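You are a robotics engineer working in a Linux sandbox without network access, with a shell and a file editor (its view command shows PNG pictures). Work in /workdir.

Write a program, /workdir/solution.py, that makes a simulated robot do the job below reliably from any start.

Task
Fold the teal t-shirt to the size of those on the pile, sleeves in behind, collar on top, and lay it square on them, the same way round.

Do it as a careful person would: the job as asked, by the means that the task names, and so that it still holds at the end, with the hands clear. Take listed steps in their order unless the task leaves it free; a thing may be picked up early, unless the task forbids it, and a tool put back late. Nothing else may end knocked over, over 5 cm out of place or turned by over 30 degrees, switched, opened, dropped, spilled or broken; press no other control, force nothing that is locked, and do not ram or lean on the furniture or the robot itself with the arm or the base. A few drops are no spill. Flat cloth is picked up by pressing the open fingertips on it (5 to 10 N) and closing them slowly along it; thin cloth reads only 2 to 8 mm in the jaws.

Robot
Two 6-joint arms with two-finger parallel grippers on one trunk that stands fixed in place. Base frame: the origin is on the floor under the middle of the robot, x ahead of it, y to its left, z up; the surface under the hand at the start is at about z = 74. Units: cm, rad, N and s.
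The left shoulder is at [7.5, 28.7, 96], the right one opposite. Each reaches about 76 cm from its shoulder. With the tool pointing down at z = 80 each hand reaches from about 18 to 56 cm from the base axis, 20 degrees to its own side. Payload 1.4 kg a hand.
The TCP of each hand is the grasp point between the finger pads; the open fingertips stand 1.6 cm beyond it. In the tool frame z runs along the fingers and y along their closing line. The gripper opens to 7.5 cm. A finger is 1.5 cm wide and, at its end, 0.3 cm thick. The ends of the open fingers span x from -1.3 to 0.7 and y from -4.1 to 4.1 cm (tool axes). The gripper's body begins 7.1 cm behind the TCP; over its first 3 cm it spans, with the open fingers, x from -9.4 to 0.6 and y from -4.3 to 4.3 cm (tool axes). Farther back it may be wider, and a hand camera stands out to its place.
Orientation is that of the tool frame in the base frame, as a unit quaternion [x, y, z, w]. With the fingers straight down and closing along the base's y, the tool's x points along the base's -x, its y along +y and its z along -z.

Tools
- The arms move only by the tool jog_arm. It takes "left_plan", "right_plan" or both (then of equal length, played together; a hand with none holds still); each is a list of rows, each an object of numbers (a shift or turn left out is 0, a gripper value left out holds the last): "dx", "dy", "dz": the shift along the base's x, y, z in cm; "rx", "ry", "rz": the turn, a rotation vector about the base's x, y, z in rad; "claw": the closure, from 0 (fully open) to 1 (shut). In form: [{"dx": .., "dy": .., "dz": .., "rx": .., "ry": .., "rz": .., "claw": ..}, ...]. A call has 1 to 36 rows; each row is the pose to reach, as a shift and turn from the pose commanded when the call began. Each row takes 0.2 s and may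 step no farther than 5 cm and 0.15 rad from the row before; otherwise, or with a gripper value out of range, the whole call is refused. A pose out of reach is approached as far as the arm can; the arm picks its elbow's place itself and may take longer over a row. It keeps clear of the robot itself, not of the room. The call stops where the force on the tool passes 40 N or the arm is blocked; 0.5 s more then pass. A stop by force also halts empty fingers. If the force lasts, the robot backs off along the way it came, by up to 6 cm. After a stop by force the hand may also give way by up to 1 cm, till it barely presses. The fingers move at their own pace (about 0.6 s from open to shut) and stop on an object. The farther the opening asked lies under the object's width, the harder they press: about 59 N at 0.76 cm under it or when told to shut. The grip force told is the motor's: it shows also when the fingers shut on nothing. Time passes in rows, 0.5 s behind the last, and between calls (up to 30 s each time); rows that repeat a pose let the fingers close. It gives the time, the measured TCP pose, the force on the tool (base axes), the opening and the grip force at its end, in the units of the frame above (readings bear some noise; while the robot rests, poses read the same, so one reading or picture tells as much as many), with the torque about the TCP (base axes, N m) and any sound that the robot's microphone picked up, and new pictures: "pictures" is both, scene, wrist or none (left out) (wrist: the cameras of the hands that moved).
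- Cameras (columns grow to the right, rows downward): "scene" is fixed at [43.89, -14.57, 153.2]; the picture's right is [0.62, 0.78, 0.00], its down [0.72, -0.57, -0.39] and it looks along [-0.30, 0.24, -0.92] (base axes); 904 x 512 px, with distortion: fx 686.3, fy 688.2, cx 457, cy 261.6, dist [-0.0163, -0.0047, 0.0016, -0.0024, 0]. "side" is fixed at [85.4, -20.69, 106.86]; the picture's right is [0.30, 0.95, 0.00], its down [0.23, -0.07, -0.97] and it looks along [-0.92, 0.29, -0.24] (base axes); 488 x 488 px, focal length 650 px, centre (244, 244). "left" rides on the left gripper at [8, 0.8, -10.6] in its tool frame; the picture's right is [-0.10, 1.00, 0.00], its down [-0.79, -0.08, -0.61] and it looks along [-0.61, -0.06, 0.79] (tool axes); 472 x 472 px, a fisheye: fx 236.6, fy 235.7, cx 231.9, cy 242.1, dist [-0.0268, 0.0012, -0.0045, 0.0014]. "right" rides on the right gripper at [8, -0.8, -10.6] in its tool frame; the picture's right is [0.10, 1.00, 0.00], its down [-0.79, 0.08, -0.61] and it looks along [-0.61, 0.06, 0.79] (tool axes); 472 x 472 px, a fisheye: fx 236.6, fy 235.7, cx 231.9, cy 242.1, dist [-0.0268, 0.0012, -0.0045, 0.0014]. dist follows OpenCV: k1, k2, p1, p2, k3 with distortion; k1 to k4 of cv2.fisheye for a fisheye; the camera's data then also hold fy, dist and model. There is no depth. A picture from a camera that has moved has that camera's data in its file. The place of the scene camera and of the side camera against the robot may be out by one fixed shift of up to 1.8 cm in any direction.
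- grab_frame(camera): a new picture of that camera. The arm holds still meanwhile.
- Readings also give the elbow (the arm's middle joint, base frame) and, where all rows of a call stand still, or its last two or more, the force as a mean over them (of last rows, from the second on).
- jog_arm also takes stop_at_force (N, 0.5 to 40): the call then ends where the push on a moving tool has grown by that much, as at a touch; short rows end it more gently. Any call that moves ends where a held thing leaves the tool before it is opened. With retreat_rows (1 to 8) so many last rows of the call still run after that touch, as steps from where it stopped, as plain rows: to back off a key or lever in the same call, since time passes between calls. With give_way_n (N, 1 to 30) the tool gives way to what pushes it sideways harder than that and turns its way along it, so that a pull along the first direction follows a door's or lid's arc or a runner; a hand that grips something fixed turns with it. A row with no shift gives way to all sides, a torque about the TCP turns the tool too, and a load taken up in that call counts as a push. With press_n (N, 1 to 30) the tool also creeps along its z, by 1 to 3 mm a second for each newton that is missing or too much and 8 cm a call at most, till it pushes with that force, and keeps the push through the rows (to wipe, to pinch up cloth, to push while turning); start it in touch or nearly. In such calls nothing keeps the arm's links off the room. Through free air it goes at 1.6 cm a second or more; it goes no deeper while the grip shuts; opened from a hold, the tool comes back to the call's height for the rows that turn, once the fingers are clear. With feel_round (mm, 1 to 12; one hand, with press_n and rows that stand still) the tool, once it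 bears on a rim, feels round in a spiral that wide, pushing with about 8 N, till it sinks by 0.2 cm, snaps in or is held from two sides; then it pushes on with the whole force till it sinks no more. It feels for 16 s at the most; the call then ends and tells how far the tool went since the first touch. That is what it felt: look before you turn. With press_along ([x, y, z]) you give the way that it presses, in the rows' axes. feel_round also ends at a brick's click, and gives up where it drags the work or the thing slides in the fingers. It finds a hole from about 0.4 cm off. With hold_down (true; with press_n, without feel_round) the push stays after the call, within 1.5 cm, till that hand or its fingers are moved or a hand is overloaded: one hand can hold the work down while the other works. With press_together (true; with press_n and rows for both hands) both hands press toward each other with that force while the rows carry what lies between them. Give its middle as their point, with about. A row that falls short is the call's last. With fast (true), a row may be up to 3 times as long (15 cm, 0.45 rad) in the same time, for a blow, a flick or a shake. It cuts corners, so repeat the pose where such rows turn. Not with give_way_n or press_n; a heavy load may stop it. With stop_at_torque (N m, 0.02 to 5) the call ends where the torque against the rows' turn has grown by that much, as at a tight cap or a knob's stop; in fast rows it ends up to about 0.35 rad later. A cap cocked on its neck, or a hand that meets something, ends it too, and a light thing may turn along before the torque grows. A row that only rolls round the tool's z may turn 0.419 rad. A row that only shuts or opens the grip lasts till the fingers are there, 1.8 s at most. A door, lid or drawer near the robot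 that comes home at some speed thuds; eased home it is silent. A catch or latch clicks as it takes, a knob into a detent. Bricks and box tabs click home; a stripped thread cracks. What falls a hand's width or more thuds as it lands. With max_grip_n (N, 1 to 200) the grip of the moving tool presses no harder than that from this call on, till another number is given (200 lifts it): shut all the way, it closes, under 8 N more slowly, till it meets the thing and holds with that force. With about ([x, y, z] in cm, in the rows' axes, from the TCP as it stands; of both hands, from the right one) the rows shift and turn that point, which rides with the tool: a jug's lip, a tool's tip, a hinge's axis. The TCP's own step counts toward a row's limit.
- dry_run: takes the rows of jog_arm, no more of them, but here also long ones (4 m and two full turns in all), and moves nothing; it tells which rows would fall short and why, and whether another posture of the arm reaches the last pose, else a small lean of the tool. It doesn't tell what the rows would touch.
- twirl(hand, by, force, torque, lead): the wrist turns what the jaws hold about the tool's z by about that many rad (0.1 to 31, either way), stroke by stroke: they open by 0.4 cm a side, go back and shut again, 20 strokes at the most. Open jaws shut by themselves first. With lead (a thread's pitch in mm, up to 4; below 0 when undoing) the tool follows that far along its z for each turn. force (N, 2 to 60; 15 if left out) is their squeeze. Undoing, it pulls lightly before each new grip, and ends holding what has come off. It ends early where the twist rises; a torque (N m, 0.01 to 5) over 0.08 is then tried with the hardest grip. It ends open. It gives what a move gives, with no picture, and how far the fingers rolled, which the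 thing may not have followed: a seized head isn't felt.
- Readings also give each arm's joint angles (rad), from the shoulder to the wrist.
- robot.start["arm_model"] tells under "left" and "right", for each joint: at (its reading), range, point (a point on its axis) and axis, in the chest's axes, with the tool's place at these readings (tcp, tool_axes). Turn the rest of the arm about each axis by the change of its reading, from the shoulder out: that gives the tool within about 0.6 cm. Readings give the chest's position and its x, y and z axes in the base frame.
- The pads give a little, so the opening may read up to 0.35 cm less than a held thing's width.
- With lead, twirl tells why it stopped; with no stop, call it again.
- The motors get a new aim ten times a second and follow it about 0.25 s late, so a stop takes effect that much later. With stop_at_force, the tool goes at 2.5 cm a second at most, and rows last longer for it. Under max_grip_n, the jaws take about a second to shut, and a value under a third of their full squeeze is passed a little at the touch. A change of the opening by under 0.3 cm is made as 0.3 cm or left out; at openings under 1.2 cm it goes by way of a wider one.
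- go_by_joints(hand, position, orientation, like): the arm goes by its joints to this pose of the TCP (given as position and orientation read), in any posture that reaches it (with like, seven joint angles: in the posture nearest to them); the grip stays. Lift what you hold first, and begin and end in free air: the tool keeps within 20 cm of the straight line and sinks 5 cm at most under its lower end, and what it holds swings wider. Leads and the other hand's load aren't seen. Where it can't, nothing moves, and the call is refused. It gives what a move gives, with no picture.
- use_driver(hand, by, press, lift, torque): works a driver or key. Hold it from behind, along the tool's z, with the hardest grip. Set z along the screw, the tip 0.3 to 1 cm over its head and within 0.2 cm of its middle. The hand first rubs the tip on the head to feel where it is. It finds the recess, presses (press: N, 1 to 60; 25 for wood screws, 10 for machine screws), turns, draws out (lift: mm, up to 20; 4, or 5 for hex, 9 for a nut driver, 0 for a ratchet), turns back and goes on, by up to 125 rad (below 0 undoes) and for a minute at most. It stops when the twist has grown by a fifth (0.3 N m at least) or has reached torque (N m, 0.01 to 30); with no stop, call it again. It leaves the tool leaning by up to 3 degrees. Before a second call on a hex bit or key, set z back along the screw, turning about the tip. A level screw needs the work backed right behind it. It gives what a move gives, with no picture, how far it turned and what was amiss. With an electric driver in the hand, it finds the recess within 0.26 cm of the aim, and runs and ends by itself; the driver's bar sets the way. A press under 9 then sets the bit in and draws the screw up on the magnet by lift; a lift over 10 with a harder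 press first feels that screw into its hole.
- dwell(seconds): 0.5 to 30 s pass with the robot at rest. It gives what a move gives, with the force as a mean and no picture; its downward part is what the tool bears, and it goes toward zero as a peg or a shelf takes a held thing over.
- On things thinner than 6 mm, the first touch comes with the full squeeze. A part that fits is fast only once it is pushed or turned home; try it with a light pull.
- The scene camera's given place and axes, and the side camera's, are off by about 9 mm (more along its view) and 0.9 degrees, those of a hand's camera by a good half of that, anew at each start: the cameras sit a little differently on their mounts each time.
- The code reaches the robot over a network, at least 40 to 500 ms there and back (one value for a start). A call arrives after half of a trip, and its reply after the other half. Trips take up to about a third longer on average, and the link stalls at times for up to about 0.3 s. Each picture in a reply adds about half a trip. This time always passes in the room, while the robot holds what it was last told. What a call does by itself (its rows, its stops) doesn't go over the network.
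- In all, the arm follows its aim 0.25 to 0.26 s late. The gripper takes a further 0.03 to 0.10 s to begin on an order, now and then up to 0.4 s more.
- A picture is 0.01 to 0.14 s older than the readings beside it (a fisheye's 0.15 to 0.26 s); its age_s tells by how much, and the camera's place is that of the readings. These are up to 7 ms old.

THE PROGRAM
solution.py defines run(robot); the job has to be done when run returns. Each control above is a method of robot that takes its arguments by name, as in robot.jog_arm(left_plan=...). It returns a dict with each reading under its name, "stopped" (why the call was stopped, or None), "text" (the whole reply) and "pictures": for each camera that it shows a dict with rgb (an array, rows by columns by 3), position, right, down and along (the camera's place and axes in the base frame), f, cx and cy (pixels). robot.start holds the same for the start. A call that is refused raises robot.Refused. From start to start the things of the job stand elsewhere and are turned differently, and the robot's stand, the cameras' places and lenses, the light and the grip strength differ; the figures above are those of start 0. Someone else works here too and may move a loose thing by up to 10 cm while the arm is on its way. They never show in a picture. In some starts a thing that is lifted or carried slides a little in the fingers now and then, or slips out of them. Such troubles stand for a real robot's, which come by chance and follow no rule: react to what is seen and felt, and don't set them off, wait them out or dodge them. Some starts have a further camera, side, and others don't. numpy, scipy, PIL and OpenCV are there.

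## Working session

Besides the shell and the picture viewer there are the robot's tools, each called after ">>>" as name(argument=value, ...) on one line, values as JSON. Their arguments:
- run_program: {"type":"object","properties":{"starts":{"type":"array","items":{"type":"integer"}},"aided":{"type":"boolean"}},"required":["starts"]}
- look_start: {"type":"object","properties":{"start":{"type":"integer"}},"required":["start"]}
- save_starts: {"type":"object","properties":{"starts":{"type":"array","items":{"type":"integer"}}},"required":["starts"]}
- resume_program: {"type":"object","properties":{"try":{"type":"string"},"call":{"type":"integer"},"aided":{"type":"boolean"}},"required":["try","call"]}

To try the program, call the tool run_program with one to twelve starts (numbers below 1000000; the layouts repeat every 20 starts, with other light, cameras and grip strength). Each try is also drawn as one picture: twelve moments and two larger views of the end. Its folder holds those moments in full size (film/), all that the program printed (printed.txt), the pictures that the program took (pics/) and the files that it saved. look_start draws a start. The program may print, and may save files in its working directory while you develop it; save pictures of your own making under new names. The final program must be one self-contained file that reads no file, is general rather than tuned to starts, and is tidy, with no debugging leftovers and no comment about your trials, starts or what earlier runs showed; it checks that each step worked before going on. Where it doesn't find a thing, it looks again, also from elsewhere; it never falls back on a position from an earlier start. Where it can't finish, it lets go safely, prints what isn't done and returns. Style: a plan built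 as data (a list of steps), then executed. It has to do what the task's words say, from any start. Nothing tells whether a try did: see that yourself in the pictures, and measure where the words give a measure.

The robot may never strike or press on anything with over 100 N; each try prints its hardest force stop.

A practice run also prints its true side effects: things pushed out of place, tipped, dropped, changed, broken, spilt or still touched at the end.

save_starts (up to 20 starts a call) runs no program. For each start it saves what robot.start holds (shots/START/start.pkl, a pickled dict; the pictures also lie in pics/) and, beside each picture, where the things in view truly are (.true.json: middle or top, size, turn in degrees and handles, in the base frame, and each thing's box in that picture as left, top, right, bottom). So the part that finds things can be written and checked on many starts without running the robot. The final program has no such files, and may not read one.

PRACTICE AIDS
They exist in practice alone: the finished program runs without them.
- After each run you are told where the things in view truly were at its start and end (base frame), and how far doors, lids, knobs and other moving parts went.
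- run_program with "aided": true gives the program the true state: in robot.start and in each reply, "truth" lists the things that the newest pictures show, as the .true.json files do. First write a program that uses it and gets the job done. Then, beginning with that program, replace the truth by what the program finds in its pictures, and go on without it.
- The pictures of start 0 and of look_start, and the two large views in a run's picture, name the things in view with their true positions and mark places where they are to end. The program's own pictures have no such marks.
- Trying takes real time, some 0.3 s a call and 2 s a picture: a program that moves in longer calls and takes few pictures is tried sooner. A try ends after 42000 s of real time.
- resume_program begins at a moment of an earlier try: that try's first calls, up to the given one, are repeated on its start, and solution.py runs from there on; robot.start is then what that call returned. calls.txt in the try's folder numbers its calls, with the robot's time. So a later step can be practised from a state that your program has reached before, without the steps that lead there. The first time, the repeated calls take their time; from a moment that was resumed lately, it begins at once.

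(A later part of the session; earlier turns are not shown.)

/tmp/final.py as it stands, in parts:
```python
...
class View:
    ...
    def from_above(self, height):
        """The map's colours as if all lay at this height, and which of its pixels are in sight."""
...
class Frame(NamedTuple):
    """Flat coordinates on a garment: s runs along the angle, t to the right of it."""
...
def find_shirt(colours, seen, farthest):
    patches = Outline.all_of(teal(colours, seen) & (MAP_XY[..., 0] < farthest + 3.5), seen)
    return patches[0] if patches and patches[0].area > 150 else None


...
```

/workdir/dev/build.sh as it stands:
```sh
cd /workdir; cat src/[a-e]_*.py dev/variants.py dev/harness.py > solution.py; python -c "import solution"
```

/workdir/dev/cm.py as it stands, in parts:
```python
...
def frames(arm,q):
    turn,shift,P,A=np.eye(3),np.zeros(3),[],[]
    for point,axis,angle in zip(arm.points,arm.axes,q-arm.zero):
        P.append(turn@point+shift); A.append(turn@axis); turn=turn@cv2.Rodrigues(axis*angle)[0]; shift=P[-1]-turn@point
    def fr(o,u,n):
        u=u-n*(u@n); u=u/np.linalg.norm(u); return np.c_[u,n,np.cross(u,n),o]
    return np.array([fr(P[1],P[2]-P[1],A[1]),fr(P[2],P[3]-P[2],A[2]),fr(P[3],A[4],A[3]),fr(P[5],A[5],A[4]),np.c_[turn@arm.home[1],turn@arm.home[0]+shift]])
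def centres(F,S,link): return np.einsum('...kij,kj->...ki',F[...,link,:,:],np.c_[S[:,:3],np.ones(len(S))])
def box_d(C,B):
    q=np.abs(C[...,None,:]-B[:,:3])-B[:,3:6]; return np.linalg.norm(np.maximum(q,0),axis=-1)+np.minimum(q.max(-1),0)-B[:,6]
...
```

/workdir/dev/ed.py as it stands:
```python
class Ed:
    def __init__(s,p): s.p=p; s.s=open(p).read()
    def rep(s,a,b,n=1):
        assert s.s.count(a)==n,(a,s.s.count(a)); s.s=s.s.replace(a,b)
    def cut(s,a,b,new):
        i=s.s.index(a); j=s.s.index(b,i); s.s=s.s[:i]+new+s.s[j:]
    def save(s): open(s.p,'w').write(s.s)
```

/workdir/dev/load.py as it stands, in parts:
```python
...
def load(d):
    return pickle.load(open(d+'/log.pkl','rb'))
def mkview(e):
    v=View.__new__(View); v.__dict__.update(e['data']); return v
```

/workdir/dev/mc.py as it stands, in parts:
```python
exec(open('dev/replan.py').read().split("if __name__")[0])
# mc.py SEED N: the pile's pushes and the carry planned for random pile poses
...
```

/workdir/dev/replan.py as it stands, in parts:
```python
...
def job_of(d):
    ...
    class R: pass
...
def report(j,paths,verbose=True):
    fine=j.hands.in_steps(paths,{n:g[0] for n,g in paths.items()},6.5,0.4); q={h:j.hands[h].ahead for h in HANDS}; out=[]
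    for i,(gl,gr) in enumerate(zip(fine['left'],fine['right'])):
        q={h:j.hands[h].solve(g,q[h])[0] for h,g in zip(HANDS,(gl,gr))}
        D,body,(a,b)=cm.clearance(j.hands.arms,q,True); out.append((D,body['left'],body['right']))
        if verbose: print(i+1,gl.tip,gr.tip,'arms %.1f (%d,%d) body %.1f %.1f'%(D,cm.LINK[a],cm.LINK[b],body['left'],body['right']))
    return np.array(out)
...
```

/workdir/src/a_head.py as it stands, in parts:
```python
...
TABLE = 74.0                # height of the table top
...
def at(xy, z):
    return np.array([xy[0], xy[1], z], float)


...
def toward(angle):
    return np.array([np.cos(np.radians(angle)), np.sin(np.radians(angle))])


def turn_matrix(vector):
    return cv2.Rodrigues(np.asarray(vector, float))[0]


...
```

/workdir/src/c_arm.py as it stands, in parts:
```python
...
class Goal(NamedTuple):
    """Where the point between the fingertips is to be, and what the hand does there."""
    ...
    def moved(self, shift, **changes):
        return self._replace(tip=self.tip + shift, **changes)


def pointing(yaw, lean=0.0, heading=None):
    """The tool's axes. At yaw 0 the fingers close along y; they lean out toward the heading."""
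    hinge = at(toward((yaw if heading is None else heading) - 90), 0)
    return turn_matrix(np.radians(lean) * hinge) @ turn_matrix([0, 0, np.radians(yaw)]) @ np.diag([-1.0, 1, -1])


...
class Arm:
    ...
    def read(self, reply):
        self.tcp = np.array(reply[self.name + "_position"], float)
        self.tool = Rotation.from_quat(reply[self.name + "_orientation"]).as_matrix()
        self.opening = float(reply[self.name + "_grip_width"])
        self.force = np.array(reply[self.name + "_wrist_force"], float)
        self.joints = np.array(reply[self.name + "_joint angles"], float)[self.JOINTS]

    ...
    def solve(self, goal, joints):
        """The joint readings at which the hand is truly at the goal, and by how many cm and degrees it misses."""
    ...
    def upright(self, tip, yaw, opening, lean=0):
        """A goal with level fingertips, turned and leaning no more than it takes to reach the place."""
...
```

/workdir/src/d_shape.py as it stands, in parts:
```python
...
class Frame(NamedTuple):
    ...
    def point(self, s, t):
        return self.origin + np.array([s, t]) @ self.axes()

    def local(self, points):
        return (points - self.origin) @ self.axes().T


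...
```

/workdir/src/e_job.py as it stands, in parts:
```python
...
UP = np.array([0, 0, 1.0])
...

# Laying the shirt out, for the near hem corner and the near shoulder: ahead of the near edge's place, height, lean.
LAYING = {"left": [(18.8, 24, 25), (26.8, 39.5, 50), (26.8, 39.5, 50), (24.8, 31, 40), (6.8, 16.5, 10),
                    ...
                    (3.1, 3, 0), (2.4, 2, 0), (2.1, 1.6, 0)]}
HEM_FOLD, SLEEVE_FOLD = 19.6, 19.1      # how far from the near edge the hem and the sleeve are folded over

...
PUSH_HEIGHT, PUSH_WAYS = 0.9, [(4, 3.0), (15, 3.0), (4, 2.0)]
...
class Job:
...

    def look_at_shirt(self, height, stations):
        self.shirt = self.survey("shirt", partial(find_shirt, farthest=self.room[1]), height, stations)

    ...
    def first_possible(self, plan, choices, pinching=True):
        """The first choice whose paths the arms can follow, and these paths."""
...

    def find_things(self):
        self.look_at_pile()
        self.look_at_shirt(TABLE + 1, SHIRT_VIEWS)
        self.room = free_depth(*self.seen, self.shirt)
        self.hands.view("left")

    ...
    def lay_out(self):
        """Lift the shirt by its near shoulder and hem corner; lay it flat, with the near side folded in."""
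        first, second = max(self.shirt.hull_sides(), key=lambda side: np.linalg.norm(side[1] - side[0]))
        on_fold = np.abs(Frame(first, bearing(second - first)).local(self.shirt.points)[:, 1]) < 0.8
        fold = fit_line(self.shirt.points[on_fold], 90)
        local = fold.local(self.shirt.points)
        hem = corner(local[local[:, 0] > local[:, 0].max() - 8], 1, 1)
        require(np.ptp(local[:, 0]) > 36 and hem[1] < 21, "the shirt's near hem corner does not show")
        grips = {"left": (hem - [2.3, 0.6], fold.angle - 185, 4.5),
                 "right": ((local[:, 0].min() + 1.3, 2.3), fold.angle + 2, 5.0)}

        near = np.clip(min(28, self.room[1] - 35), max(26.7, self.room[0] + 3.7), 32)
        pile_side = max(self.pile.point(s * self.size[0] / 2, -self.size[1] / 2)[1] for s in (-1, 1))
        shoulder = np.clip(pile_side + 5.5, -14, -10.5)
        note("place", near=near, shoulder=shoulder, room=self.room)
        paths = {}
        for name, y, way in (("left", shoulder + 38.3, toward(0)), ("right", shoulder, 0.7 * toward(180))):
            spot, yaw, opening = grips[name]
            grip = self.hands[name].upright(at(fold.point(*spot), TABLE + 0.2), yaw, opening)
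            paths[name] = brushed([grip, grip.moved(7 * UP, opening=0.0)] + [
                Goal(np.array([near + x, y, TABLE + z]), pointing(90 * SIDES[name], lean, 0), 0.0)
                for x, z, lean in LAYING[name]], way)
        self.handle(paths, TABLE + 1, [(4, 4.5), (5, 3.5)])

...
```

```bash
cd /workdir; pkill -f mc.py; cat > dev/mc2.py <<'EOF'
exec(open('dev/replan.py').read().split("if __name__")[0])
# mc2.py: the lay-out planned for shirt poses on a grid
import copy
d='runs/039_start7187'; j=job_of(d); L=load(d)
v=[e for e in L if e['kind']=='view' and 'find_things' in e['where'] and 'look_at_shirt' in e['where']]; o=find_shirt(*mkview(v[-1]).from_above(75),57); c0=np.array([30.7,-2.2]); print(cm.B.round(1))
for x in (28,30,32,48,50):
  for yaw in (-22,-17,-10,0,10):
    row=[]
    for y in (-13,-4,4,12):
        s=copy.copy(o); R=turn_matrix([0,0,np.radians(yaw+3.6)])[:2,:2]; s.points=(o.points-c0)@R.T+[x,y]; j.shirt=s; j.room=(17,57) if x<33 else (24.5,71); j.pile=Frame(np.array([38.,y-39]),0)
        got={}
        j.handle=lambda paths,*a: got.update(paths)
        def can(paths): return report(j,paths,False).min()>0
        j.hands.can_do=can
        try:
            j.lay_out(); r=report(j,{n:[p[0].moved(6*UP)]+p[:3] for n,p in got.items()},False).min(0); row.append('x%4.1f arms%5.1f body%5.1f%5.1f'%(got['right'][0].tip[0],*r))
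        except Trouble as t: row.append('%-29s'%str(t)[4:33])
    print(x,'%3d'%yaw,' | '.join(row))
EOF
python dev/mc2.py
```

```text
[[  0.2   0.   84.2  15.2  60.    2.9   0. ]
 [ -4.9  -0.1 110.    0.1   0.   30.    0.1]
 [  5.2  29.7  96.1   1.2   0.    0.5   5.4]
 [  5.4 -28.   94.3   1.3   2.1   5.9   2.4]
 [  7.5   0.6  91.7   2.3   0.8   1.3   0.1]]
28 -22 x16.5 arms 11.9 body 13.0 -4.1 | x16.5 arms 12.1 body 13.2 -3.7 | x16.5 arms 12.5 body 13.3 -2.2 | x16.5 arms 13.1 body 13.5 -2.0
28 -17 x18.1 arms 12.3 body 12.5 -4.1 | x18.1 arms 12.6 body 12.6 -2.8 | x18.1 arms 12.9 body 12.8 -1.4 | x18.1 arms 13.5 body 12.9 -0.6
28 -10 x20.5 arms 12.9 body 11.4 -2.6 | x20.5 arms 13.0 body 11.5 -1.4 | x20.5 arms 13.4 body 11.7 -0.1 | x20.5 arms 14.1 body 11.9  1.0
28   0 x24.0 arms 13.8 body  9.8  0.2 | x24.0 arms 13.4 body  9.9  0.9 | x24.0 arms 13.6 body 10.1  2.1 | x24.0 arms 14.4 body 10.3  3.2
28  10 x27.7 arms 14.8 body  8.2  3.1 | x27.7 arms 14.2 body  8.4  3.6 | x27.7 arms 13.9 body  8.6  4.7 | x27.7 arms 14.4 body  8.8  5.7
30 -22 x18.5 arms 11.9 body 15.0 -3.5 | x18.5 arms 12.2 body 15.2 -2.0 | x18.5 arms 12.5 body 15.3 -0.6 | x18.5 arms 13.1 body 15.5 -0.2
30 -17 x20.1 arms 12.3 body 14.5 -2.4 | x20.1 arms 12.6 body 14.7 -1.1 | x20.1 arms 13.0 body 14.8  0.2 | x20.1 arms 13.5 body 14.9  1.2
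30 -10 x22.5 arms 13.0 body 13.4 -0.6 | x22.5 arms 13.0 body 13.6  0.4 | x22.5 arms 13.4 body 13.7  1.6 | x22.5 arms 14.1 body 13.9  2.7
30   0 x26.0 arms 13.8 body 11.8  2.2 | x26.0 arms 13.4 body 12.0  2.8 | x26.0 arms 13.6 body 12.2  3.9 | x26.0 arms 14.4 body 12.3  4.9
30  10 x29.7 arms 14.8 body 10.2  5.1 | x29.7 arms 14.2 body 10.4  5.6 | x29.7 arms 14.0 body 10.6  6.5 | x29.7 arms 14.4 body 10.8  7.4
32 -22 x20.5 arms 11.9 body 16.0 -1.5 | x20.5 arms 12.3 body 16.0 -0.3 | x20.5 arms 12.6 body 16.0  1.0 | x20.5 arms 13.1 body 16.0  1.8
32 -17 x22.1 arms 12.4 body 16.0 -0.4 | x22.1 arms 12.6 body 16.0  0.7 | x22.1 arms 13.1 body 16.0  1.9 | x22.1 arms 13.5 body 16.0  2.9
32 -10 x24.5 arms 13.0 body 15.4  1.4 | x24.5 arms 13.1 body 15.6  2.2 | x24.5 arms 13.5 body 15.8  3.4 | x24.5 arms 14.1 body 15.9  4.4
32   0 x28.0 arms 13.8 body 13.8  4.2 | x28.0 arms 13.4 body 14.0  4.7 | x28.0 arms 13.7 body 14.2  5.7 | x28.0 arms 14.5 body 14.3  6.7
32  10 x31.7 arms 14.7 body 12.3  7.1 | x31.7 arms 14.2 body 12.4  7.5 | x31.7 arms 14.0 body 12.6  8.3 | x31.7 arms 14.5 body 12.8  9.2
48 -22 x36.5 arms 16.7 body 16.1 14.4 | x36.5 arms 15.9 body 16.1 14.8 | x36.5 arms 15.4 body 16.1 15.5 | x36.5 arms 13.3 body 16.1 15.8
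48 -17 x38.1 arms 16.8 body 16.1 15.6 | x38.1 arms 16.3 body 16.1 15.8 | x38.1 arms 16.1 body 16.1 15.8 | x38.1 arms 13.8 body 16.1 15.8
48 -10 x40.5 arms 16.8 body 16.1 15.8 | x40.5 arms 16.7 body 16.1 15.8 | x40.5 arms 13.9 body 16.1 15.8 | x40.5 arms 14.3 body 16.1 15.8
48   0 x44.0 arms 16.8 body 16.1 15.8 | x44.0 arms 15.2 body 16.1 15.8 | x44.0 arms 14.1 body 16.1 15.8 | x44.0 arms 14.7 body 16.1 15.8
48  10 x47.7 arms 16.8 body 16.1 15.8 | x47.7 arms 14.4 body 16.1 15.8 | x47.7 arms 14.4 body 16.1 15.8 | x47.7 arms 14.8 body 16.1 15.8
50 -22 left hand cannot reach [59. - | x38.5 arms 16.6 body 16.1 15.8 | x38.5 arms 16.4 body 16.1 15.8 | x38.5 arms 16.2 body 16.1 15.8
50 -17 x40.1 arms 16.8 body 16.1 15.8 | x40.1 arms 16.4 body 16.1 15.8 | x40.1 arms 16.6 body 16.1 15.8 | x40.1 arms 16.4 body 16.1 15.8
50 -10 x42.5 arms 16.8 body 16.1 15.8 | x42.5 arms 16.8 body 16.1 15.8 | x42.5 arms 16.3 body 16.1 15.8 | x42.5 arms 14.3 body 16.1 15.8
50   0 x46.0 arms 16.8 body 16.1 15.8 | x46.0 arms 16.8 body 16.1 15.8 | x46.0 arms 14.2 body 16.1 15.8 | x46.0 arms 14.7 body 16.1 15.8
50  10 x49.7 arms 16.8 body 16.1 15.8 | x49.7 arms 15.8 body 16.1 15.8 | x49.7 arms 14.5 body 16.1 15.8 | x49.7 arms 16.8 body 16.1 15.8
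```

```bash
cd /workdir; cat > /tmp/e.py <<'EOF'
exec(open('dev/ed.py').read()); e=Ed('src/e_job.py')
e.rep('''        grips = {"left": (hem - [2.3, 0.6], fold.angle - 185, 4.5),
                 "right": ((local[:, 0].min() + 1.3, 2.3), fold.angle + 2, 5.0)}

''','''        spots = [at(fold.point(*spot), TABLE + 0.2) for spot in (hem - [2.3, 0.6], (local[:, 0].min() + 1.3, 2.3))]
        _, paths = self.first_possible(lambda lean: {
            "left": [self.hands["left"].upright(spots[0], fold.angle - 185, 4.5)],
            "right": [self.hands["right"].upright(spots[1], fold.angle - 88, 5.0, lean)]}, SHOULDER_LEANS)

''')
e.rep('''        paths = {}
        for name, y, way in (("left", shoulder + 38.3, toward(0)), ("right", shoulder, 0.7 * toward(180))):
            spot, yaw, opening = grips[name]
            grip = self.hands[name].upright(at(fold.point(*spot), TABLE + 0.2), yaw, opening)
''','''        for name, y, way in (("left", shoulder + 38.3, toward(0)), ("right", shoulder, 0.7 * toward(180))):
            grip = paths[name][0]
''')
e.rep('''HEM_FOLD, SLEEVE_FOLD = 19.6, 19.1 ''','''SHOULDER_LEANS = [(0,), (-12,), (-24,)]  # of the hand that takes it up; leaning in keeps its camera off the body
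HEM_FOLD, SLEEVE_FOLD = 19.1, 18.7 ''')
e.save()
EOF
grep -n "fold.angle" old/src040/e_job.py; grep -n "def fit_line" -A4 src/d_shape.py
```

```text
324:        grips = {"left": (hem - [2.3, 0.6], fold.angle - 185, 4.5),
325:                 "right": ((local[:, 0].min() + 1.3, 2.3), fold.angle + 2, 5.0)}
63:def fit_line(points, angle):
64-    """A frame along the line through most of the points, pointing about along the angle."""
65-    dx, dy, x, y = cv2.fitLine(np.float32(points), cv2.DIST_HUBER, 0.2, 0.01, 0.01)[:, 0]
66-    return Frame(np.array([x, y], float), angle + (bearing([dx, dy]) - angle + 90) % 180 - 90)
67-
```

```bash
cd /workdir; cat > /tmp/dbg.py <<'EOF'
exec(open('dev/replan.py').read().split("if __name__")[0])
j=job_of('runs/039_start7187'); arm=j.hands['right']
for tip,yaw0 in (((20.1,-31.5),78),((20.1,-22),78),((22,-22),85)):
  print(tip)
  for turn in (0,-20,20,-40):
    row=[]
    for lean in (0,12,24,-12,-24):
        g=Goal(at(tip,74.2),pointing(yaw0+turn,lean),5); q,m,t=arm.solve(g,arm.ahead); worst=None
        for dz in (0,6):
            q,m,t=arm.solve(g.moved(dz*UP),q); c=cm.centres(cm.frames(arm,q),cm.S,cm.LINK); D=(cm.box_d(c,cm.B)-cm.S[:,3:4]); D[cm.LINK==0]=99; a,b=np.unravel_index(D.argmin(),D.shape)
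            if worst is None or D.min()<worst[0]: worst=D.min(),cm.LINK[a],b,dz,m
        row.append('%5.1f l%d b%d z%d m%.1f'%worst)
    print('  %3d'%turn,' | '.join(row))
print(np.c_[cm.LINK,cm.S][cm.LINK>=2])
EOF
python /tmp/dbg.py
```

```text
(20.1, -31.5)
    0  -2.2 l3 b0 z0 m0.0 |  -2.7 l3 b0 z0 m0.0 |  -2.8 l3 b0 z0 m0.0 |  -1.3 l3 b0 z0 m0.0 |  -0.2 l3 b0 z0 m0.0
  -20  -0.8 l3 b0 z0 m0.0 |  -2.0 l3 b0 z0 m0.0 |  -2.9 l3 b0 z0 m0.0 |   0.6 l3 b0 z0 m0.0 |   2.2 l3 b0 z0 m0.0
   20  -3.7 l3 b0 z0 m0.0 |  -3.1 l3 b0 z0 m0.0 |  -2.0 l3 b0 z0 m0.0 |  -3.4 l3 b0 z0 m0.0 |  -2.8 l3 b0 z0 m0.0
  -40   0.3 l3 b0 z0 m0.0 |  -1.7 l4 b0 z0 m0.0 |  -3.0 l4 b0 z0 m0.0 |   2.2 l3 b0 z0 m0.0 |   2.5 l4 b0 z6 m0.0
(20.1, -22)
    0  -0.8 l3 b0 z0 m0.0 |  -1.8 l3 b0 z0 m0.0 |  -2.6 l3 b0 z0 m0.0 |   0.2 l3 b0 z0 m0.0 |   1.3 l3 b0 z0 m0.0
  -20   0.3 l3 b0 z0 m0.0 |  -1.3 l4 b0 z0 m0.0 |  -2.5 l4 b0 z0 m0.0 |   1.8 l3 b0 z0 m0.0 |   2.7 l4 b0 z6 m0.0
   20  -2.2 l3 b0 z0 m0.0 |  -2.6 l3 b0 z0 m0.0 |  -2.7 l3 b0 z0 m0.0 |  -1.6 l3 b0 z0 m0.0 |  -1.0 l3 b0 z0 m0.0
  -40   0.7 l4 b0 z0 m0.0 |  -1.4 l4 b0 z0 m0.0 |  -3.0 l4 b0 z0 m0.0 |   2.6 l4 b0 z6 m0.0 |   2.6 l4 b0 z6 m0.0
(22, -22)
    0   0.4 l3 b0 z0 m0.0 |  -0.3 l3 b0 z0 m0.0 |  -0.9 l3 b0 z0 m0.0 |   1.2 l3 b0 z0 m0.0 |   2.1 l3 b0 z0 m0.0
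  -20   1.7 l3 b0 z0 m0.0 |   0.4 l3 b0 z0 m0.0 |  -0.7 l3 b0 z0 m0.0 |   3.0 l3 b0 z0 m0.0 |   4.4 l3 b0 z0 m0.0
   20  -1.0 l3 b0 z0 m0.0 |  -1.1 l3 b0 z0 m0.0 |  -0.9 l3 b0 z0 m0.0 |  -0.7 l3 b0 z0 m0.0 |  -0.4 l4 b0 z6 m0.0
  -40   1.6 l4 b0 z0 m0.0 |  -1.1 l4 b0 z0 m0.0 |  -2.6 l4 b0 z0 m0.0 |   4.5 l3 b0 z0 m0.0 |   4.5 l4 b0 z6 m0.0
[[  2.   -1.9   1.4   3.3   4.1]
 [  2.    2.8  -3.8  -4.8   3.8]
 [  2.    1.6   2.6   5.4   2.3]
 [  2.   -0.3  -0.7  -4.4   2.8]
 [  3.    3.9   6.3  -0.3   2.3]
 [  3.    1.6  -3.5   4.6   0.7]
 [  3.    2.2   0.2   0.1   1.8]
 [  3.    5.2  -0.1   2.2   0.9]
 [  3.    1.6   0.7   4.2   0.5]
 [  4.   -0.3  -0.3   2.    2.4]
 [  4.   -0.6   1.3  -2.1   1.7]
 [  4.   -1.2  -0.7  -2.6   2.1]
 [  4.    0.7   3.7  -6.4   0.7]
 [  4.    0.4  -3.4  -6.7   1.2]
 [  4.   -9.4   4.1  -7.5   0.5]
 [  4.   -9.3  -3.8  -8.    0.7]
 [  4.   -7.8  -0.2 -14.7   1. ]
 [  4.   -3.5   3.9 -10.2   0.5]
 [  4.   -6.7  -4.7  -6.9   0.8]
 [  4.   -3.5   1.2  -6.9   0.8]
 [  4.    9.   -0.3 -14.1   0.6]
 [  4.   10.4   0.4 -12.7   0.5]
 [  4.    6.8   1.9 -13.    0.5]
 [  4.    7.2  -0.1 -11.8   0.5]
 [  4.    1.4   0.3 -11.1   0.5]]
```

```bash
cd /workdir; cat > /tmp/e.py <<'EOF'
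exec(open('dev/ed.py').read()); e=Ed('src/e_job.py')
e.rep('''        grips = {"left": (hem - [2.3, 0.6], fold.angle - 185, 4.5),
                 "right": ((local[:, 0].min() + 1.3, 2.3), fold.angle + 2, 5.0)}

''','''        spots = [at(fold.point(*spot), TABLE + 0.2) for spot in (hem - [2.3, 0.6], (local[:, 0].min() + 1.3, 2.3))]
        _, paths = self.first_possible(lambda yaw, lean: {
            "left": [self.hands["left"].upright(spots[0], fold.angle - 185, 4.5)],
            "right": [self.hands["right"].upright(spots[1], fold.angle + yaw, 5.0, lean)]}, LIFTING_WAYS)

''')
e.rep('''        paths = {}
        for name, y, way in (("left", shoulder + 38.3, toward(0)), ("right", shoulder, 0.7 * toward(180))):
            spot, yaw, opening = grips[name]
            grip = self.hands[name].upright(at(fold.point(*spot), TABLE + 0.2), yaw, opening)
''','''        for name, y, way in (("left", shoulder + 38.3, toward(0)), ("right", shoulder, 0.7 * toward(180))):
            grip = paths[name][0]
''')
e.rep('''# Laying the shirt out, for''','''# Taking the shirt up by its near shoulder, the best way first: yaw and lean. The others keep the wrist off the body.
LIFTING_WAYS = [(2, 0), (-13, -10), (-26, -20)]
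# Laying the shirt out, for''')
e.rep('''HEM_FOLD, SLEEVE_FOLD = 19.6, 19.1 ''','''HEM_FOLD, SLEEVE_FOLD = 19.1, 18.7 ''')
e.save()
EOF
python /tmp/e.py; python dev/mc2.py | sed -n 6,22p | cut -c1-150
cat > dev/variants.py <<'EOF'
V = dict(film=())
def variant(number):
    k = number // 20 % 12
    return dict(LIFTING_WAYS=LIFTING_WAYS[1:]) if k in (0, 1) else dict(LIFTING_WAYS=LIFTING_WAYS[2:]) if k in (2, 3) else dict(PUSH_WAYS=PUSH_WAYS[2:]) if k in (4, 5) else {}
EOF
sh dev/build.sh; python dev/fake.py 4 10;  python -c "
print([7200+20*k+l for k,l in enumerate([12,15,12,19,10,8,3,7,11,16,9,17])])"
```

```text
28 -22 arms cannot get there togethe | arms cannot get there togethe | arms cannot get there togethe | arms cannot get there togethe
28 -17 x18.1 arms  6.3 body 12.5  0.3 | x18.1 arms  6.2 body 12.6  0.7 | x18.1 arms  6.7 body 12.8  0.9 | x18.1 arms 10.6 body 12.9  0.1
28 -10 x20.5 arms  7.0 body 11.4  1.8 | x20.5 arms  9.3 body 11.5  0.5 | x20.5 arms  9.8 body 11.7  1.7 | x20.5 arms 14.1 body 11.9  1.0
28   0 x24.0 arms 13.8 body  9.8  0.2 | x24.0 arms 13.4 body  9.9  0.9 | x24.0 arms 13.6 body 10.1  2.1 | x24.0 arms 14.4 body 10.3  3.2
28  10 x27.7 arms 14.8 body  8.2  3.1 | x27.7 arms 14.2 body  8.4  3.6 | x27.7 arms 13.9 body  8.6  4.7 | x27.7 arms 14.4 body  8.8  5.7
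30 -22 x18.5 arms  6.0 body 15.0  0.9 | x18.5 arms  9.0 body 15.2  0.1 | x18.5 arms  9.6 body 15.3  0.5 | x18.5 arms 10.3 body 15.5  0.6
30 -17 x20.1 arms  6.4 body 14.5  2.3 | x20.1 arms  9.2 body 14.7  1.0 | x20.1 arms 13.0 body 14.8  0.2 | x20.1 arms 13.5 body 14.9  1.2
30 -10 x22.5 arms  9.4 body 13.4  1.3 | x22.5 arms 13.0 body 13.6  0.4 | x22.5 arms 13.4 body 13.7  1.6 | x22.5 arms 14.1 body 13.9  2.7
30   0 x26.0 arms 13.8 body 11.8  2.2 | x26.0 arms 13.4 body 12.0  2.8 | x26.0 arms 13.6 body 12.2  3.9 | x26.0 arms 14.4 body 12.3  4.9
30  10 x29.7 arms 14.8 body 10.2  5.1 | x29.7 arms 14.2 body 10.4  5.6 | x29.7 arms 14.0 body 10.6  6.5 | x29.7 arms 14.4 body 10.8  7.4
32 -22 x20.5 arms  8.8 body 16.0  0.7 | x20.5 arms  9.1 body 16.0  1.8 | x20.5 arms 12.6 body 16.0  1.0 | x20.5 arms 13.1 body 16.0  1.8
32 -17 x22.1 arms  9.1 body 16.0  1.7 | x22.1 arms 12.6 body 16.0  0.7 | x22.1 arms 13.1 body 16.0  1.9 | x22.1 arms 13.5 body 16.0  2.9
32 -10 x24.5 arms 13.0 body 15.4  1.4 | x24.5 arms 13.1 body 15.6  2.2 | x24.5 arms 13.5 body 15.8  3.4 | x24.5 arms 14.1 body 15.9  4.4
32   0 x28.0 arms 13.8 body 13.8  4.2 | x28.0 arms 13.4 body 14.0  4.7 | x28.0 arms 13.7 body 14.2  5.7 | x28.0 arms 14.5 body 14.3  6.7
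32  10 x31.7 arms 14.7 body 12.3  7.1 | x31.7 arms 14.2 body 12.4  7.5 | x31.7 arms 14.0 body 12.6  8.3 | x31.7 arms 14.5 body 12.8  9.2
48 -22 x36.5 arms 16.7 body 16.1 14.4 | x36.5 arms 15.9 body 16.1 14.8 | x36.5 arms 15.4 body 16.1 15.5 | x36.5 arms 13.3 body 16.1 15.8
48 -17 x38.1 arms 16.8 body 16.1 15.6 | x38.1 arms 16.3 body 16.1 15.8 | x38.1 arms 16.1 body 16.1 15.8 | x38.1 arms 13.8 body 16.1 15.8
Not done: lay the shirt square on the pile (it has not the pile's size).
.0, 0.0]}

[7212, 7235, 7252, 7279, 7290, 7308, 7323, 7347, 7371, 7396, 7409, 7437]
```

>>> run_program(starts=[7212,7235,7252,7279,7290,7308,7323,7347,7371,7396,7409,7437], aided=true)

```text
start 7212: the program ran to its end; ended at 75 s after 60 calls; force stops 0; side effects: none; picture: runs/041_start7212/film.png
truly, at the start (base frame, cm): teal t-shirt middle [30.5, -2.2, 75.2], its own corners (two of the hem, then the upper outer ends) [[37.9, 14.8, 75.1], [33.4, 12.0, 74.2], [44.9, 2.4, 74.9], [32.0, -11.8, 74.6]], the middle of its top edge [31.9, -19.9, 74.2], 47% lying open; folded yellow t-shirt middle [38.1, -39.6, 77.1], turned -104.0 degrees; folded white t-shirt middle [38.0, -39.4, 75.0], turned -106.0 degrees; wooden cruet stand middle [68.6, -39.0, 75.3], turned 90.0 degrees
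truly, at the end (base frame, cm): teal t-shirt middle [30.5, -2.2, 75.2], its own corners (two of the hem, then the upper outer ends) [[37.9, 14.8, 75.1], [33.4, 12.0, 74.2], [44.9, 2.4, 74.9], [32.0, -11.8, 74.6]], the middle of its top edge [31.9, -19.9, 74.2], 47% lying open; folded yellow t-shirt middle [38.1, -39.6, 77.1], turned -104.0 degrees; folded white t-shirt middle [38.0, -39.4, 75.0], turned -106.0 degrees
While trying to lay the shirt out, its near side folded in: the shirt is not where it was seen.
While trying to lay the shirt out, its near side folded in: the shirt is not where it was seen.
While trying to lay the shirt out, its near side folded in: the shirt is not where it was seen.
Not done: lay the shirt out, its near side folded in (the shirt is not in sight).
Not done: fold the far side in (an earlier step failed).
Not done: fold the shirt in half (an earlier step failed).
Not done: smooth the collar (an earlier step failed).
Not done: slide the pile into reach of both hands (an earlier step failed).
Not done: lay the shirt square on the pile (an earlier step failed).

start 7235: the program ran to its end; ended at 132 s after 69 calls; force stops 0; side effects: none; picture: runs/041_start7235/film.png
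truly, at the start (base frame, cm): teal t-shirt middle [37.8, 2.6, 75.2], its own corners (two of the hem, then the upper outer ends) [[47.2, 18.6, 75.1], [42.4, 16.4, 74.2], [52.7, 5.3, 74.9], [38.1, -7.2, 74.6]], the middle of its top edge [37.0, -15.1, 74.2], 47% lying open; folded yellow t-shirt middle [40.2, -36.1, 77.1], turned -91.0 degrees; folded white t-shirt middle [40.0, -36.0, 75.0], turned -94.0 degrees
truly, at the end (base frame, cm): teal t-shirt middle [40.0, -35.1, 79.8], its own corners (two of the hem, then the upper outer ends) [[46.7, -30.5, 79.7], [46.5, -37.2, 79.4], [43.3, -31.9, 79.9], [39.3, -33.7, 79.2]], the middle of its top edge [51.1, -35.7, 78.3], 27% lying open; folded yellow t-shirt middle [40.5, -34.9, 77.1], turned -90.0 degrees; folded white t-shirt middle [40.4, -35.1, 75.0], turned -92.0 degrees
The shirt lies folded on the pile.

start 7252: the program ran to its end; ended at 55 s after 49 calls; force stops 0; side effects: none; picture: runs/041_start7252/film.png
truly, at the start (base frame, cm): teal t-shirt middle [30.5, -2.2, 75.2], its own corners (two of the hem, then the upper outer ends) [[37.9, 14.8, 75.1], [33.4, 12.0, 74.2], [44.9, 2.4, 74.9], [32.0, -11.8, 74.6]], the middle of its top edge [31.9, -19.9, 74.2], 47% lying open; folded yellow t-shirt middle [38.1, -39.6, 77.1], turned -104.0 degrees; folded white t-shirt middle [38.0, -39.4, 75.0], turned -106.0 degrees; wooden cruet stand middle [68.6, -39.0, 75.3], turned 90.0 degrees
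truly, at the end (base frame, cm): teal t-shirt middle [30.5, -2.2, 75.2], its own corners (two of the hem, then the upper outer ends) [[37.9, 14.8, 75.1], [33.4, 12.0, 74.2], [44.9, 2.4, 74.9], [32.0, -11.8, 74.6]], the middle of its top edge [31.9, -19.9, 74.2], 47% lying open; folded yellow t-shirt middle [38.1, -39.6, 77.1], turned -104.0 degrees; folded white t-shirt middle [38.0, -39.4, 75.0], turned -106.0 degrees
While trying to lay the shirt out, its near side folded in: the shirt is not where it was seen.
While trying to lay the shirt out, its near side folded in: the shirt is not where it was seen.
While trying to lay the shirt out, its near side folded in: the shirt is not where it was seen.
Not done: lay the shirt out, its near side folded in (the shirt is not flat).
Not done: fold the far side in (an earlier step failed).
Not done: fold the shirt in half (an earlier step failed).
Not done: smooth the collar (an earlier step failed).
Not done: slide the pile into reach of both hands (an earlier step failed).
Not done: lay the shirt square on the pile (an earlier step failed).

start 7279: the program ran to its end; ended at 36 s after 29 calls; force stops 0; side effects: none; picture: runs/041_start7279/film.png
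truly, at the start (base frame, cm): teal t-shirt middle [36.5, 5.4, 75.2], its own corners (two of the hem, then the upper outer ends) [[45.9, 21.4, 75.1], [41.1, 19.2, 74.2], [51.4, 8.2, 74.8], [36.9, -4.4, 74.6]], the middle of its top edge [35.7, -12.3, 74.2], 47% lying open; folded yellow t-shirt middle [40.2, -39.7, 77.1], turned -112.0 degrees; folded white t-shirt middle [40.0, -38.9, 75.0], turned -114.0 degrees
truly, at the end (base frame, cm): teal t-shirt middle [36.5, 5.4, 75.2], its own corners (two of the hem, then the upper outer ends) [[45.9, 21.4, 75.1], [41.1, 19.2, 74.2], [51.4, 8.2, 74.8], [36.9, -4.4, 74.6]], the middle of its top edge [35.7, -12.3, 74.2], 47% lying open
While trying to lay the shirt out, its near side folded in: the shirt is not where it was seen.
While trying to lay the shirt out, its near side folded in: the shirt is not where it was seen.
While trying to lay the shirt out, its near side folded in: the shirt is not where it was seen.
Not done: lay the shirt out, its near side folded in (the shirt is not flat).
Not done: fold the far side in (an earlier step failed).
Not done: fold the shirt in half (an earlier step failed).
Not done: smooth the collar (an earlier step failed).
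Not done: slide the pile into reach of both hands (an earlier step failed).
Not done: lay the shirt square on the pile (an earlier step failed).

start 7290: the program ran to its end; ended at 143 s after 69 calls; force stops 0; side effects: none; picture: runs/041_start7290/film.png
truly, at the start (base frame, cm): teal t-shirt middle [33.3, 0.1, 75.2], its own corners (two of the hem, then the upper outer ends) [[39.2, 17.7, 75.1], [34.9, 14.5, 74.2], [47.3, 5.9, 74.8], [35.7, -9.4, 74.6]], the middle of its top edge [36.2, -17.4, 74.2], 48% lying open; folded yellow t-shirt middle [45.3, -40.6, 77.1], turned -74.0 degrees; folded white t-shirt middle [45.2, -39.9, 75.0], turned -76.0 degrees
truly, at the end (base frame, cm): teal t-shirt middle [44.7, -39.3, 79.5], its own corners (two of the hem, then the upper outer ends) [[48.2, -31.8, 79.5], [51.4, -41.5, 79.1], [47.2, -35.4, 79.5], [47.4, -38.9, 79.3]], the middle of its top edge [56.6, -36.6, 78.3], 31% lying open; folded yellow t-shirt middle [45.2, -38.8, 77.1], turned -73.0 degrees; folded white t-shirt middle [45.1, -38.6, 75.0], turned -74.0 degrees; wooden cruet stand middle [73.6, -39.0, 75.3], turned 90.0 degrees
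The shirt lies folded on the pile.

start 7308: the program ran to its end; ended at 155 s after 73 calls; force stops 0; side effects: none; picture: runs/041_start7308/film.png
truly, at the start (base frame, cm): teal t-shirt middle [42.7, -8.5, 75.2], its own corners (two of the hem, then the upper outer ends) [[49.6, 8.7, 75.1], [45.2, 5.8, 74.2], [57.0, -3.6, 74.8], [44.5, -18.1, 74.6]], the middle of its top edge [44.6, -26.1, 74.2], 47% lying open; folded yellow t-shirt middle [38.4, -49.8, 77.1], turned -105.0 degrees; folded white t-shirt middle [38.2, -49.6, 75.0], turned -107.0 degrees
truly, at the end (base frame, cm): teal t-shirt middle [38.4, -47.8, 79.7], its own corners (two of the hem, then the upper outer ends) [[45.4, -45.4, 79.1], [42.4, -52.6, 79.0], [44.0, -44.6, 79.7], [39.2, -47.9, 79.3]], the middle of its top edge [49.6, -51.8, 78.3], 28% lying open; folded yellow t-shirt middle [39.0, -48.2, 77.1], turned -109.0 degrees; folded white t-shirt middle [38.8, -48.2, 75.0], turned -110.0 degrees
The shirt lies folded on the pile.

start 7323: the program ran to its end; ended at 158 s after 75 calls; force stops 0; side effects: none; picture: runs/041_start7323/film.png
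truly, at the start (base frame, cm): teal t-shirt middle [42.8, 2.5, 75.2], its own corners (two of the hem, then the upper outer ends) [[45.0, 20.9, 75.1], [41.5, 16.9, 74.2], [55.3, 11.0, 74.8], [47.0, -6.3, 74.6]], the middle of its top edge [49.2, -14.0, 74.2], 46% lying open; folded yellow t-shirt middle [48.0, -37.9, 77.1], turned -122.0 degrees; folded white t-shirt middle [47.8, -37.1, 75.0], turned -124.0 degrees
truly, at the end (base frame, cm): teal t-shirt middle [45.6, -34.7, 79.6], its own corners (two of the hem, then the upper outer ends) [[53.7, -34.6, 79.0], [48.7, -42.1, 79.2], [50.1, -34.3, 78.8], [46.4, -35.9, 79.5]], the middle of its top edge [55.3, -41.5, 78.3], 30% lying open; folded yellow t-shirt middle [46.8, -34.7, 77.1], turned -126.0 degrees; folded white t-shirt middle [46.9, -34.2, 75.0], turned -122.0 degrees; wooden cruet stand middle [73.6, -34.0, 75.3], turned 90.0 degrees
The shirt lies folded on the pile.

start 7347: the program ran to its end; ended at 164 s after 79 calls; force stops 0; side effects: none; picture: runs/041_start7347/film.png
truly, at the start (base frame, cm): teal t-shirt middle [30.7, -2.2, 75.2], its own corners (two of the hem, then the upper outer ends) [[36.2, 15.5, 75.1], [32.0, 12.2, 74.2], [44.5, 3.9, 74.9], [33.3, -11.6, 74.6]], the middle of its top edge [34.0, -19.6, 74.2], 47% lying open; folded yellow t-shirt middle [32.5, -40.8, 77.1], turned -71.0 degrees; folded white t-shirt middle [32.3, -40.3, 75.0], turned -74.0 degrees; wooden cruet stand middle [63.6, -34.0, 75.3], turned 90.0 degrees; checked napkin middle [68.9, -0.5, 75.3], its own corners [[83.1, 14.2, 74.0], [57.3, 17.0, 74.0], [58.0, -17.0, 74.0], [74.2, -18.6, 74.0]], 65% lying open
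truly, at the end (base frame, cm): teal t-shirt middle [31.4, -39.7, 79.8], its own corners (two of the hem, then the upper outer ends) [[35.6, -33.2, 79.3], [36.5, -40.9, 79.0], [37.4, -41.2, 79.3], [33.5, -40.0, 80.0]], the middle of its top edge [43.2, -37.3, 78.5], 29% lying open; folded yellow t-shirt middle [32.4, -39.7, 77.1], turned -77.0 degrees; folded white t-shirt middle [32.2, -39.2, 75.0], turned -77.0 degrees; bread basket middle [69.0, 34.0, 76.0], turned 90.0 degrees
The shirt lies folded on the pile.

start 7371: the program ran to its end; ended at 148 s after 76 calls; force stops 0; side effects: none; picture: runs/041_start7371/film.png
truly, at the start (base frame, cm): teal t-shirt middle [36.6, -11.9, 75.2], its own corners (two of the hem, then the upper outer ends) [[40.3, 6.3, 75.1], [36.5, 2.6, 74.2], [49.8, -4.5, 74.9], [40.1, -21.0, 74.6]], the middle of its top edge [41.6, -28.9, 74.2], 47% lying open; folded yellow t-shirt middle [50.4, -49.9, 77.1], turned -87.0 degrees; folded white t-shirt middle [50.5, -49.5, 75.0], turned -89.0 degrees
truly, at the end (base frame, cm): teal t-shirt middle [50.3, -48.7, 79.5], its own corners (two of the hem, then the upper outer ends) [[56.7, -44.3, 79.0], [56.3, -51.8, 79.3], [53.8, -43.9, 79.5], [51.8, -49.3, 79.1]], the middle of its top edge [61.9, -46.9, 78.2], 30% lying open; folded yellow t-shirt middle [50.2, -48.0, 77.1], turned -85.0 degrees; folded white t-shirt middle [50.5, -47.8, 75.0], turned -87.0 degrees
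The shirt lies folded on the pile.

start 7396: the program ran to its end; ended at 168 s after 83 calls; force stops 0; side effects: none; picture: runs/041_start7396/film.png
truly, at the start (base frame, cm): teal t-shirt middle [31.4, 3.2, 75.2], its own corners (two of the hem, then the upper outer ends) [[38.2, 20.4, 75.1], [33.8, 17.5, 74.2], [45.7, 8.2, 74.8], [33.2, -6.4, 74.6]], the middle of its top edge [33.4, -14.4, 74.2], 47% lying open; folded yellow t-shirt middle [38.2, -41.2, 77.1], turned -76.0 degrees; folded white t-shirt middle [38.0, -40.3, 75.0], turned -78.0 degrees; checked napkin middle [68.9, -0.5, 75.3], its own corners [[83.1, 14.2, 74.0], [57.3, 17.0, 74.0], [58.0, -17.0, 74.0], [74.2, -18.6, 74.0]], 65% lying open; wooden cruet stand middle [63.6, -34.0, 75.3], turned 90.0 degrees
truly, at the end (base frame, cm): teal t-shirt middle [37.3, -40.1, 79.6], its own corners (two of the hem, then the upper outer ends) [[42.2, -34.5, 79.0], [42.7, -43.8, 79.4], [41.3, -45.5, 79.8], [39.4, -38.8, 78.7]], the middle of its top edge [49.8, -38.8, 77.6], 31% lying open; folded yellow t-shirt middle [37.7, -40.1, 77.1], turned -79.0 degrees; folded white t-shirt middle [37.7, -39.6, 75.0], turned -81.0 degrees; bread basket middle [69.0, 34.0, 76.0], turned 90.0 degrees; wooden cruet stand middle [63.6, -34.0, 75.3], turned 90.0 degrees
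The shirt lies folded on the pile.

start 7409: the program ran to its end; ended at 145 s after 78 calls; force stops 0; side effects: none; picture: runs/041_start7409/film.png
truly, at the start (base frame, cm): teal t-shirt middle [42.6, 7.1, 75.2], its own corners (two of the hem, then the upper outer ends) [[46.1, 25.3, 75.1], [42.3, 21.6, 74.2], [55.7, 14.7, 74.8], [46.2, -2.0, 74.6]], the middle of its top edge [47.8, -9.9, 74.2], 47% lying open; folded yellow t-shirt middle [47.8, -35.4, 77.1], turned -77.0 degrees; folded white t-shirt middle [47.7, -34.5, 75.0], turned -79.0 degrees
truly, at the end (base frame, cm): teal t-shirt middle [47.5, -34.6, 79.6], its own corners (two of the hem, then the upper outer ends) [[52.8, -29.3, 79.1], [54.1, -36.0, 79.1], [49.4, -29.7, 80.5], [48.6, -34.3, 79.0]], the middle of its top edge [59.2, -32.5, 78.3], 29% lying open; folded yellow t-shirt middle [47.8, -33.8, 77.1], turned -77.0 degrees; folded white t-shirt middle [47.7, -33.4, 75.0], turned -78.0 degrees; wooden cruet stand middle [73.6, -29.0, 75.3], turned 90.0 degrees
The shirt lies folded on the pile.

start 7437: the program ran to its end; ended at 162 s after 76 calls; force stops 0; side effects: none; picture: runs/041_start7437/film.png
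truly, at the start (base frame, cm): teal t-shirt middle [37.2, -8.7, 75.2], its own corners (two of the hem, then the upper outer ends) [[39.5, 9.7, 75.1], [36.0, 5.8, 74.2], [49.8, -0.3, 74.9], [41.4, -17.5, 74.6]], the middle of its top edge [43.5, -25.3, 74.2], 47% lying open; folded yellow t-shirt middle [40.4, -47.6, 77.1], turned -74.0 degrees; folded white t-shirt middle [40.2, -46.8, 75.0], turned -76.0 degrees
truly, at the end (base frame, cm): teal t-shirt middle [39.9, -46.6, 79.5], its own corners (two of the hem, then the upper outer ends) [[44.2, -38.8, 79.0], [46.5, -49.8, 79.0], [44.7, -43.8, 78.7], [40.9, -46.0, 79.2]], the middle of its top edge [51.4, -42.2, 78.2], 31% lying open; folded yellow t-shirt middle [40.7, -46.9, 77.1], turned -74.0 degrees; folded white t-shirt middle [40.6, -46.5, 75.0], turned -75.0 degrees; wooden cruet stand middle [68.6, -44.0, 75.3], turned 90.0 degrees
The shirt lies folded on the pile.
```

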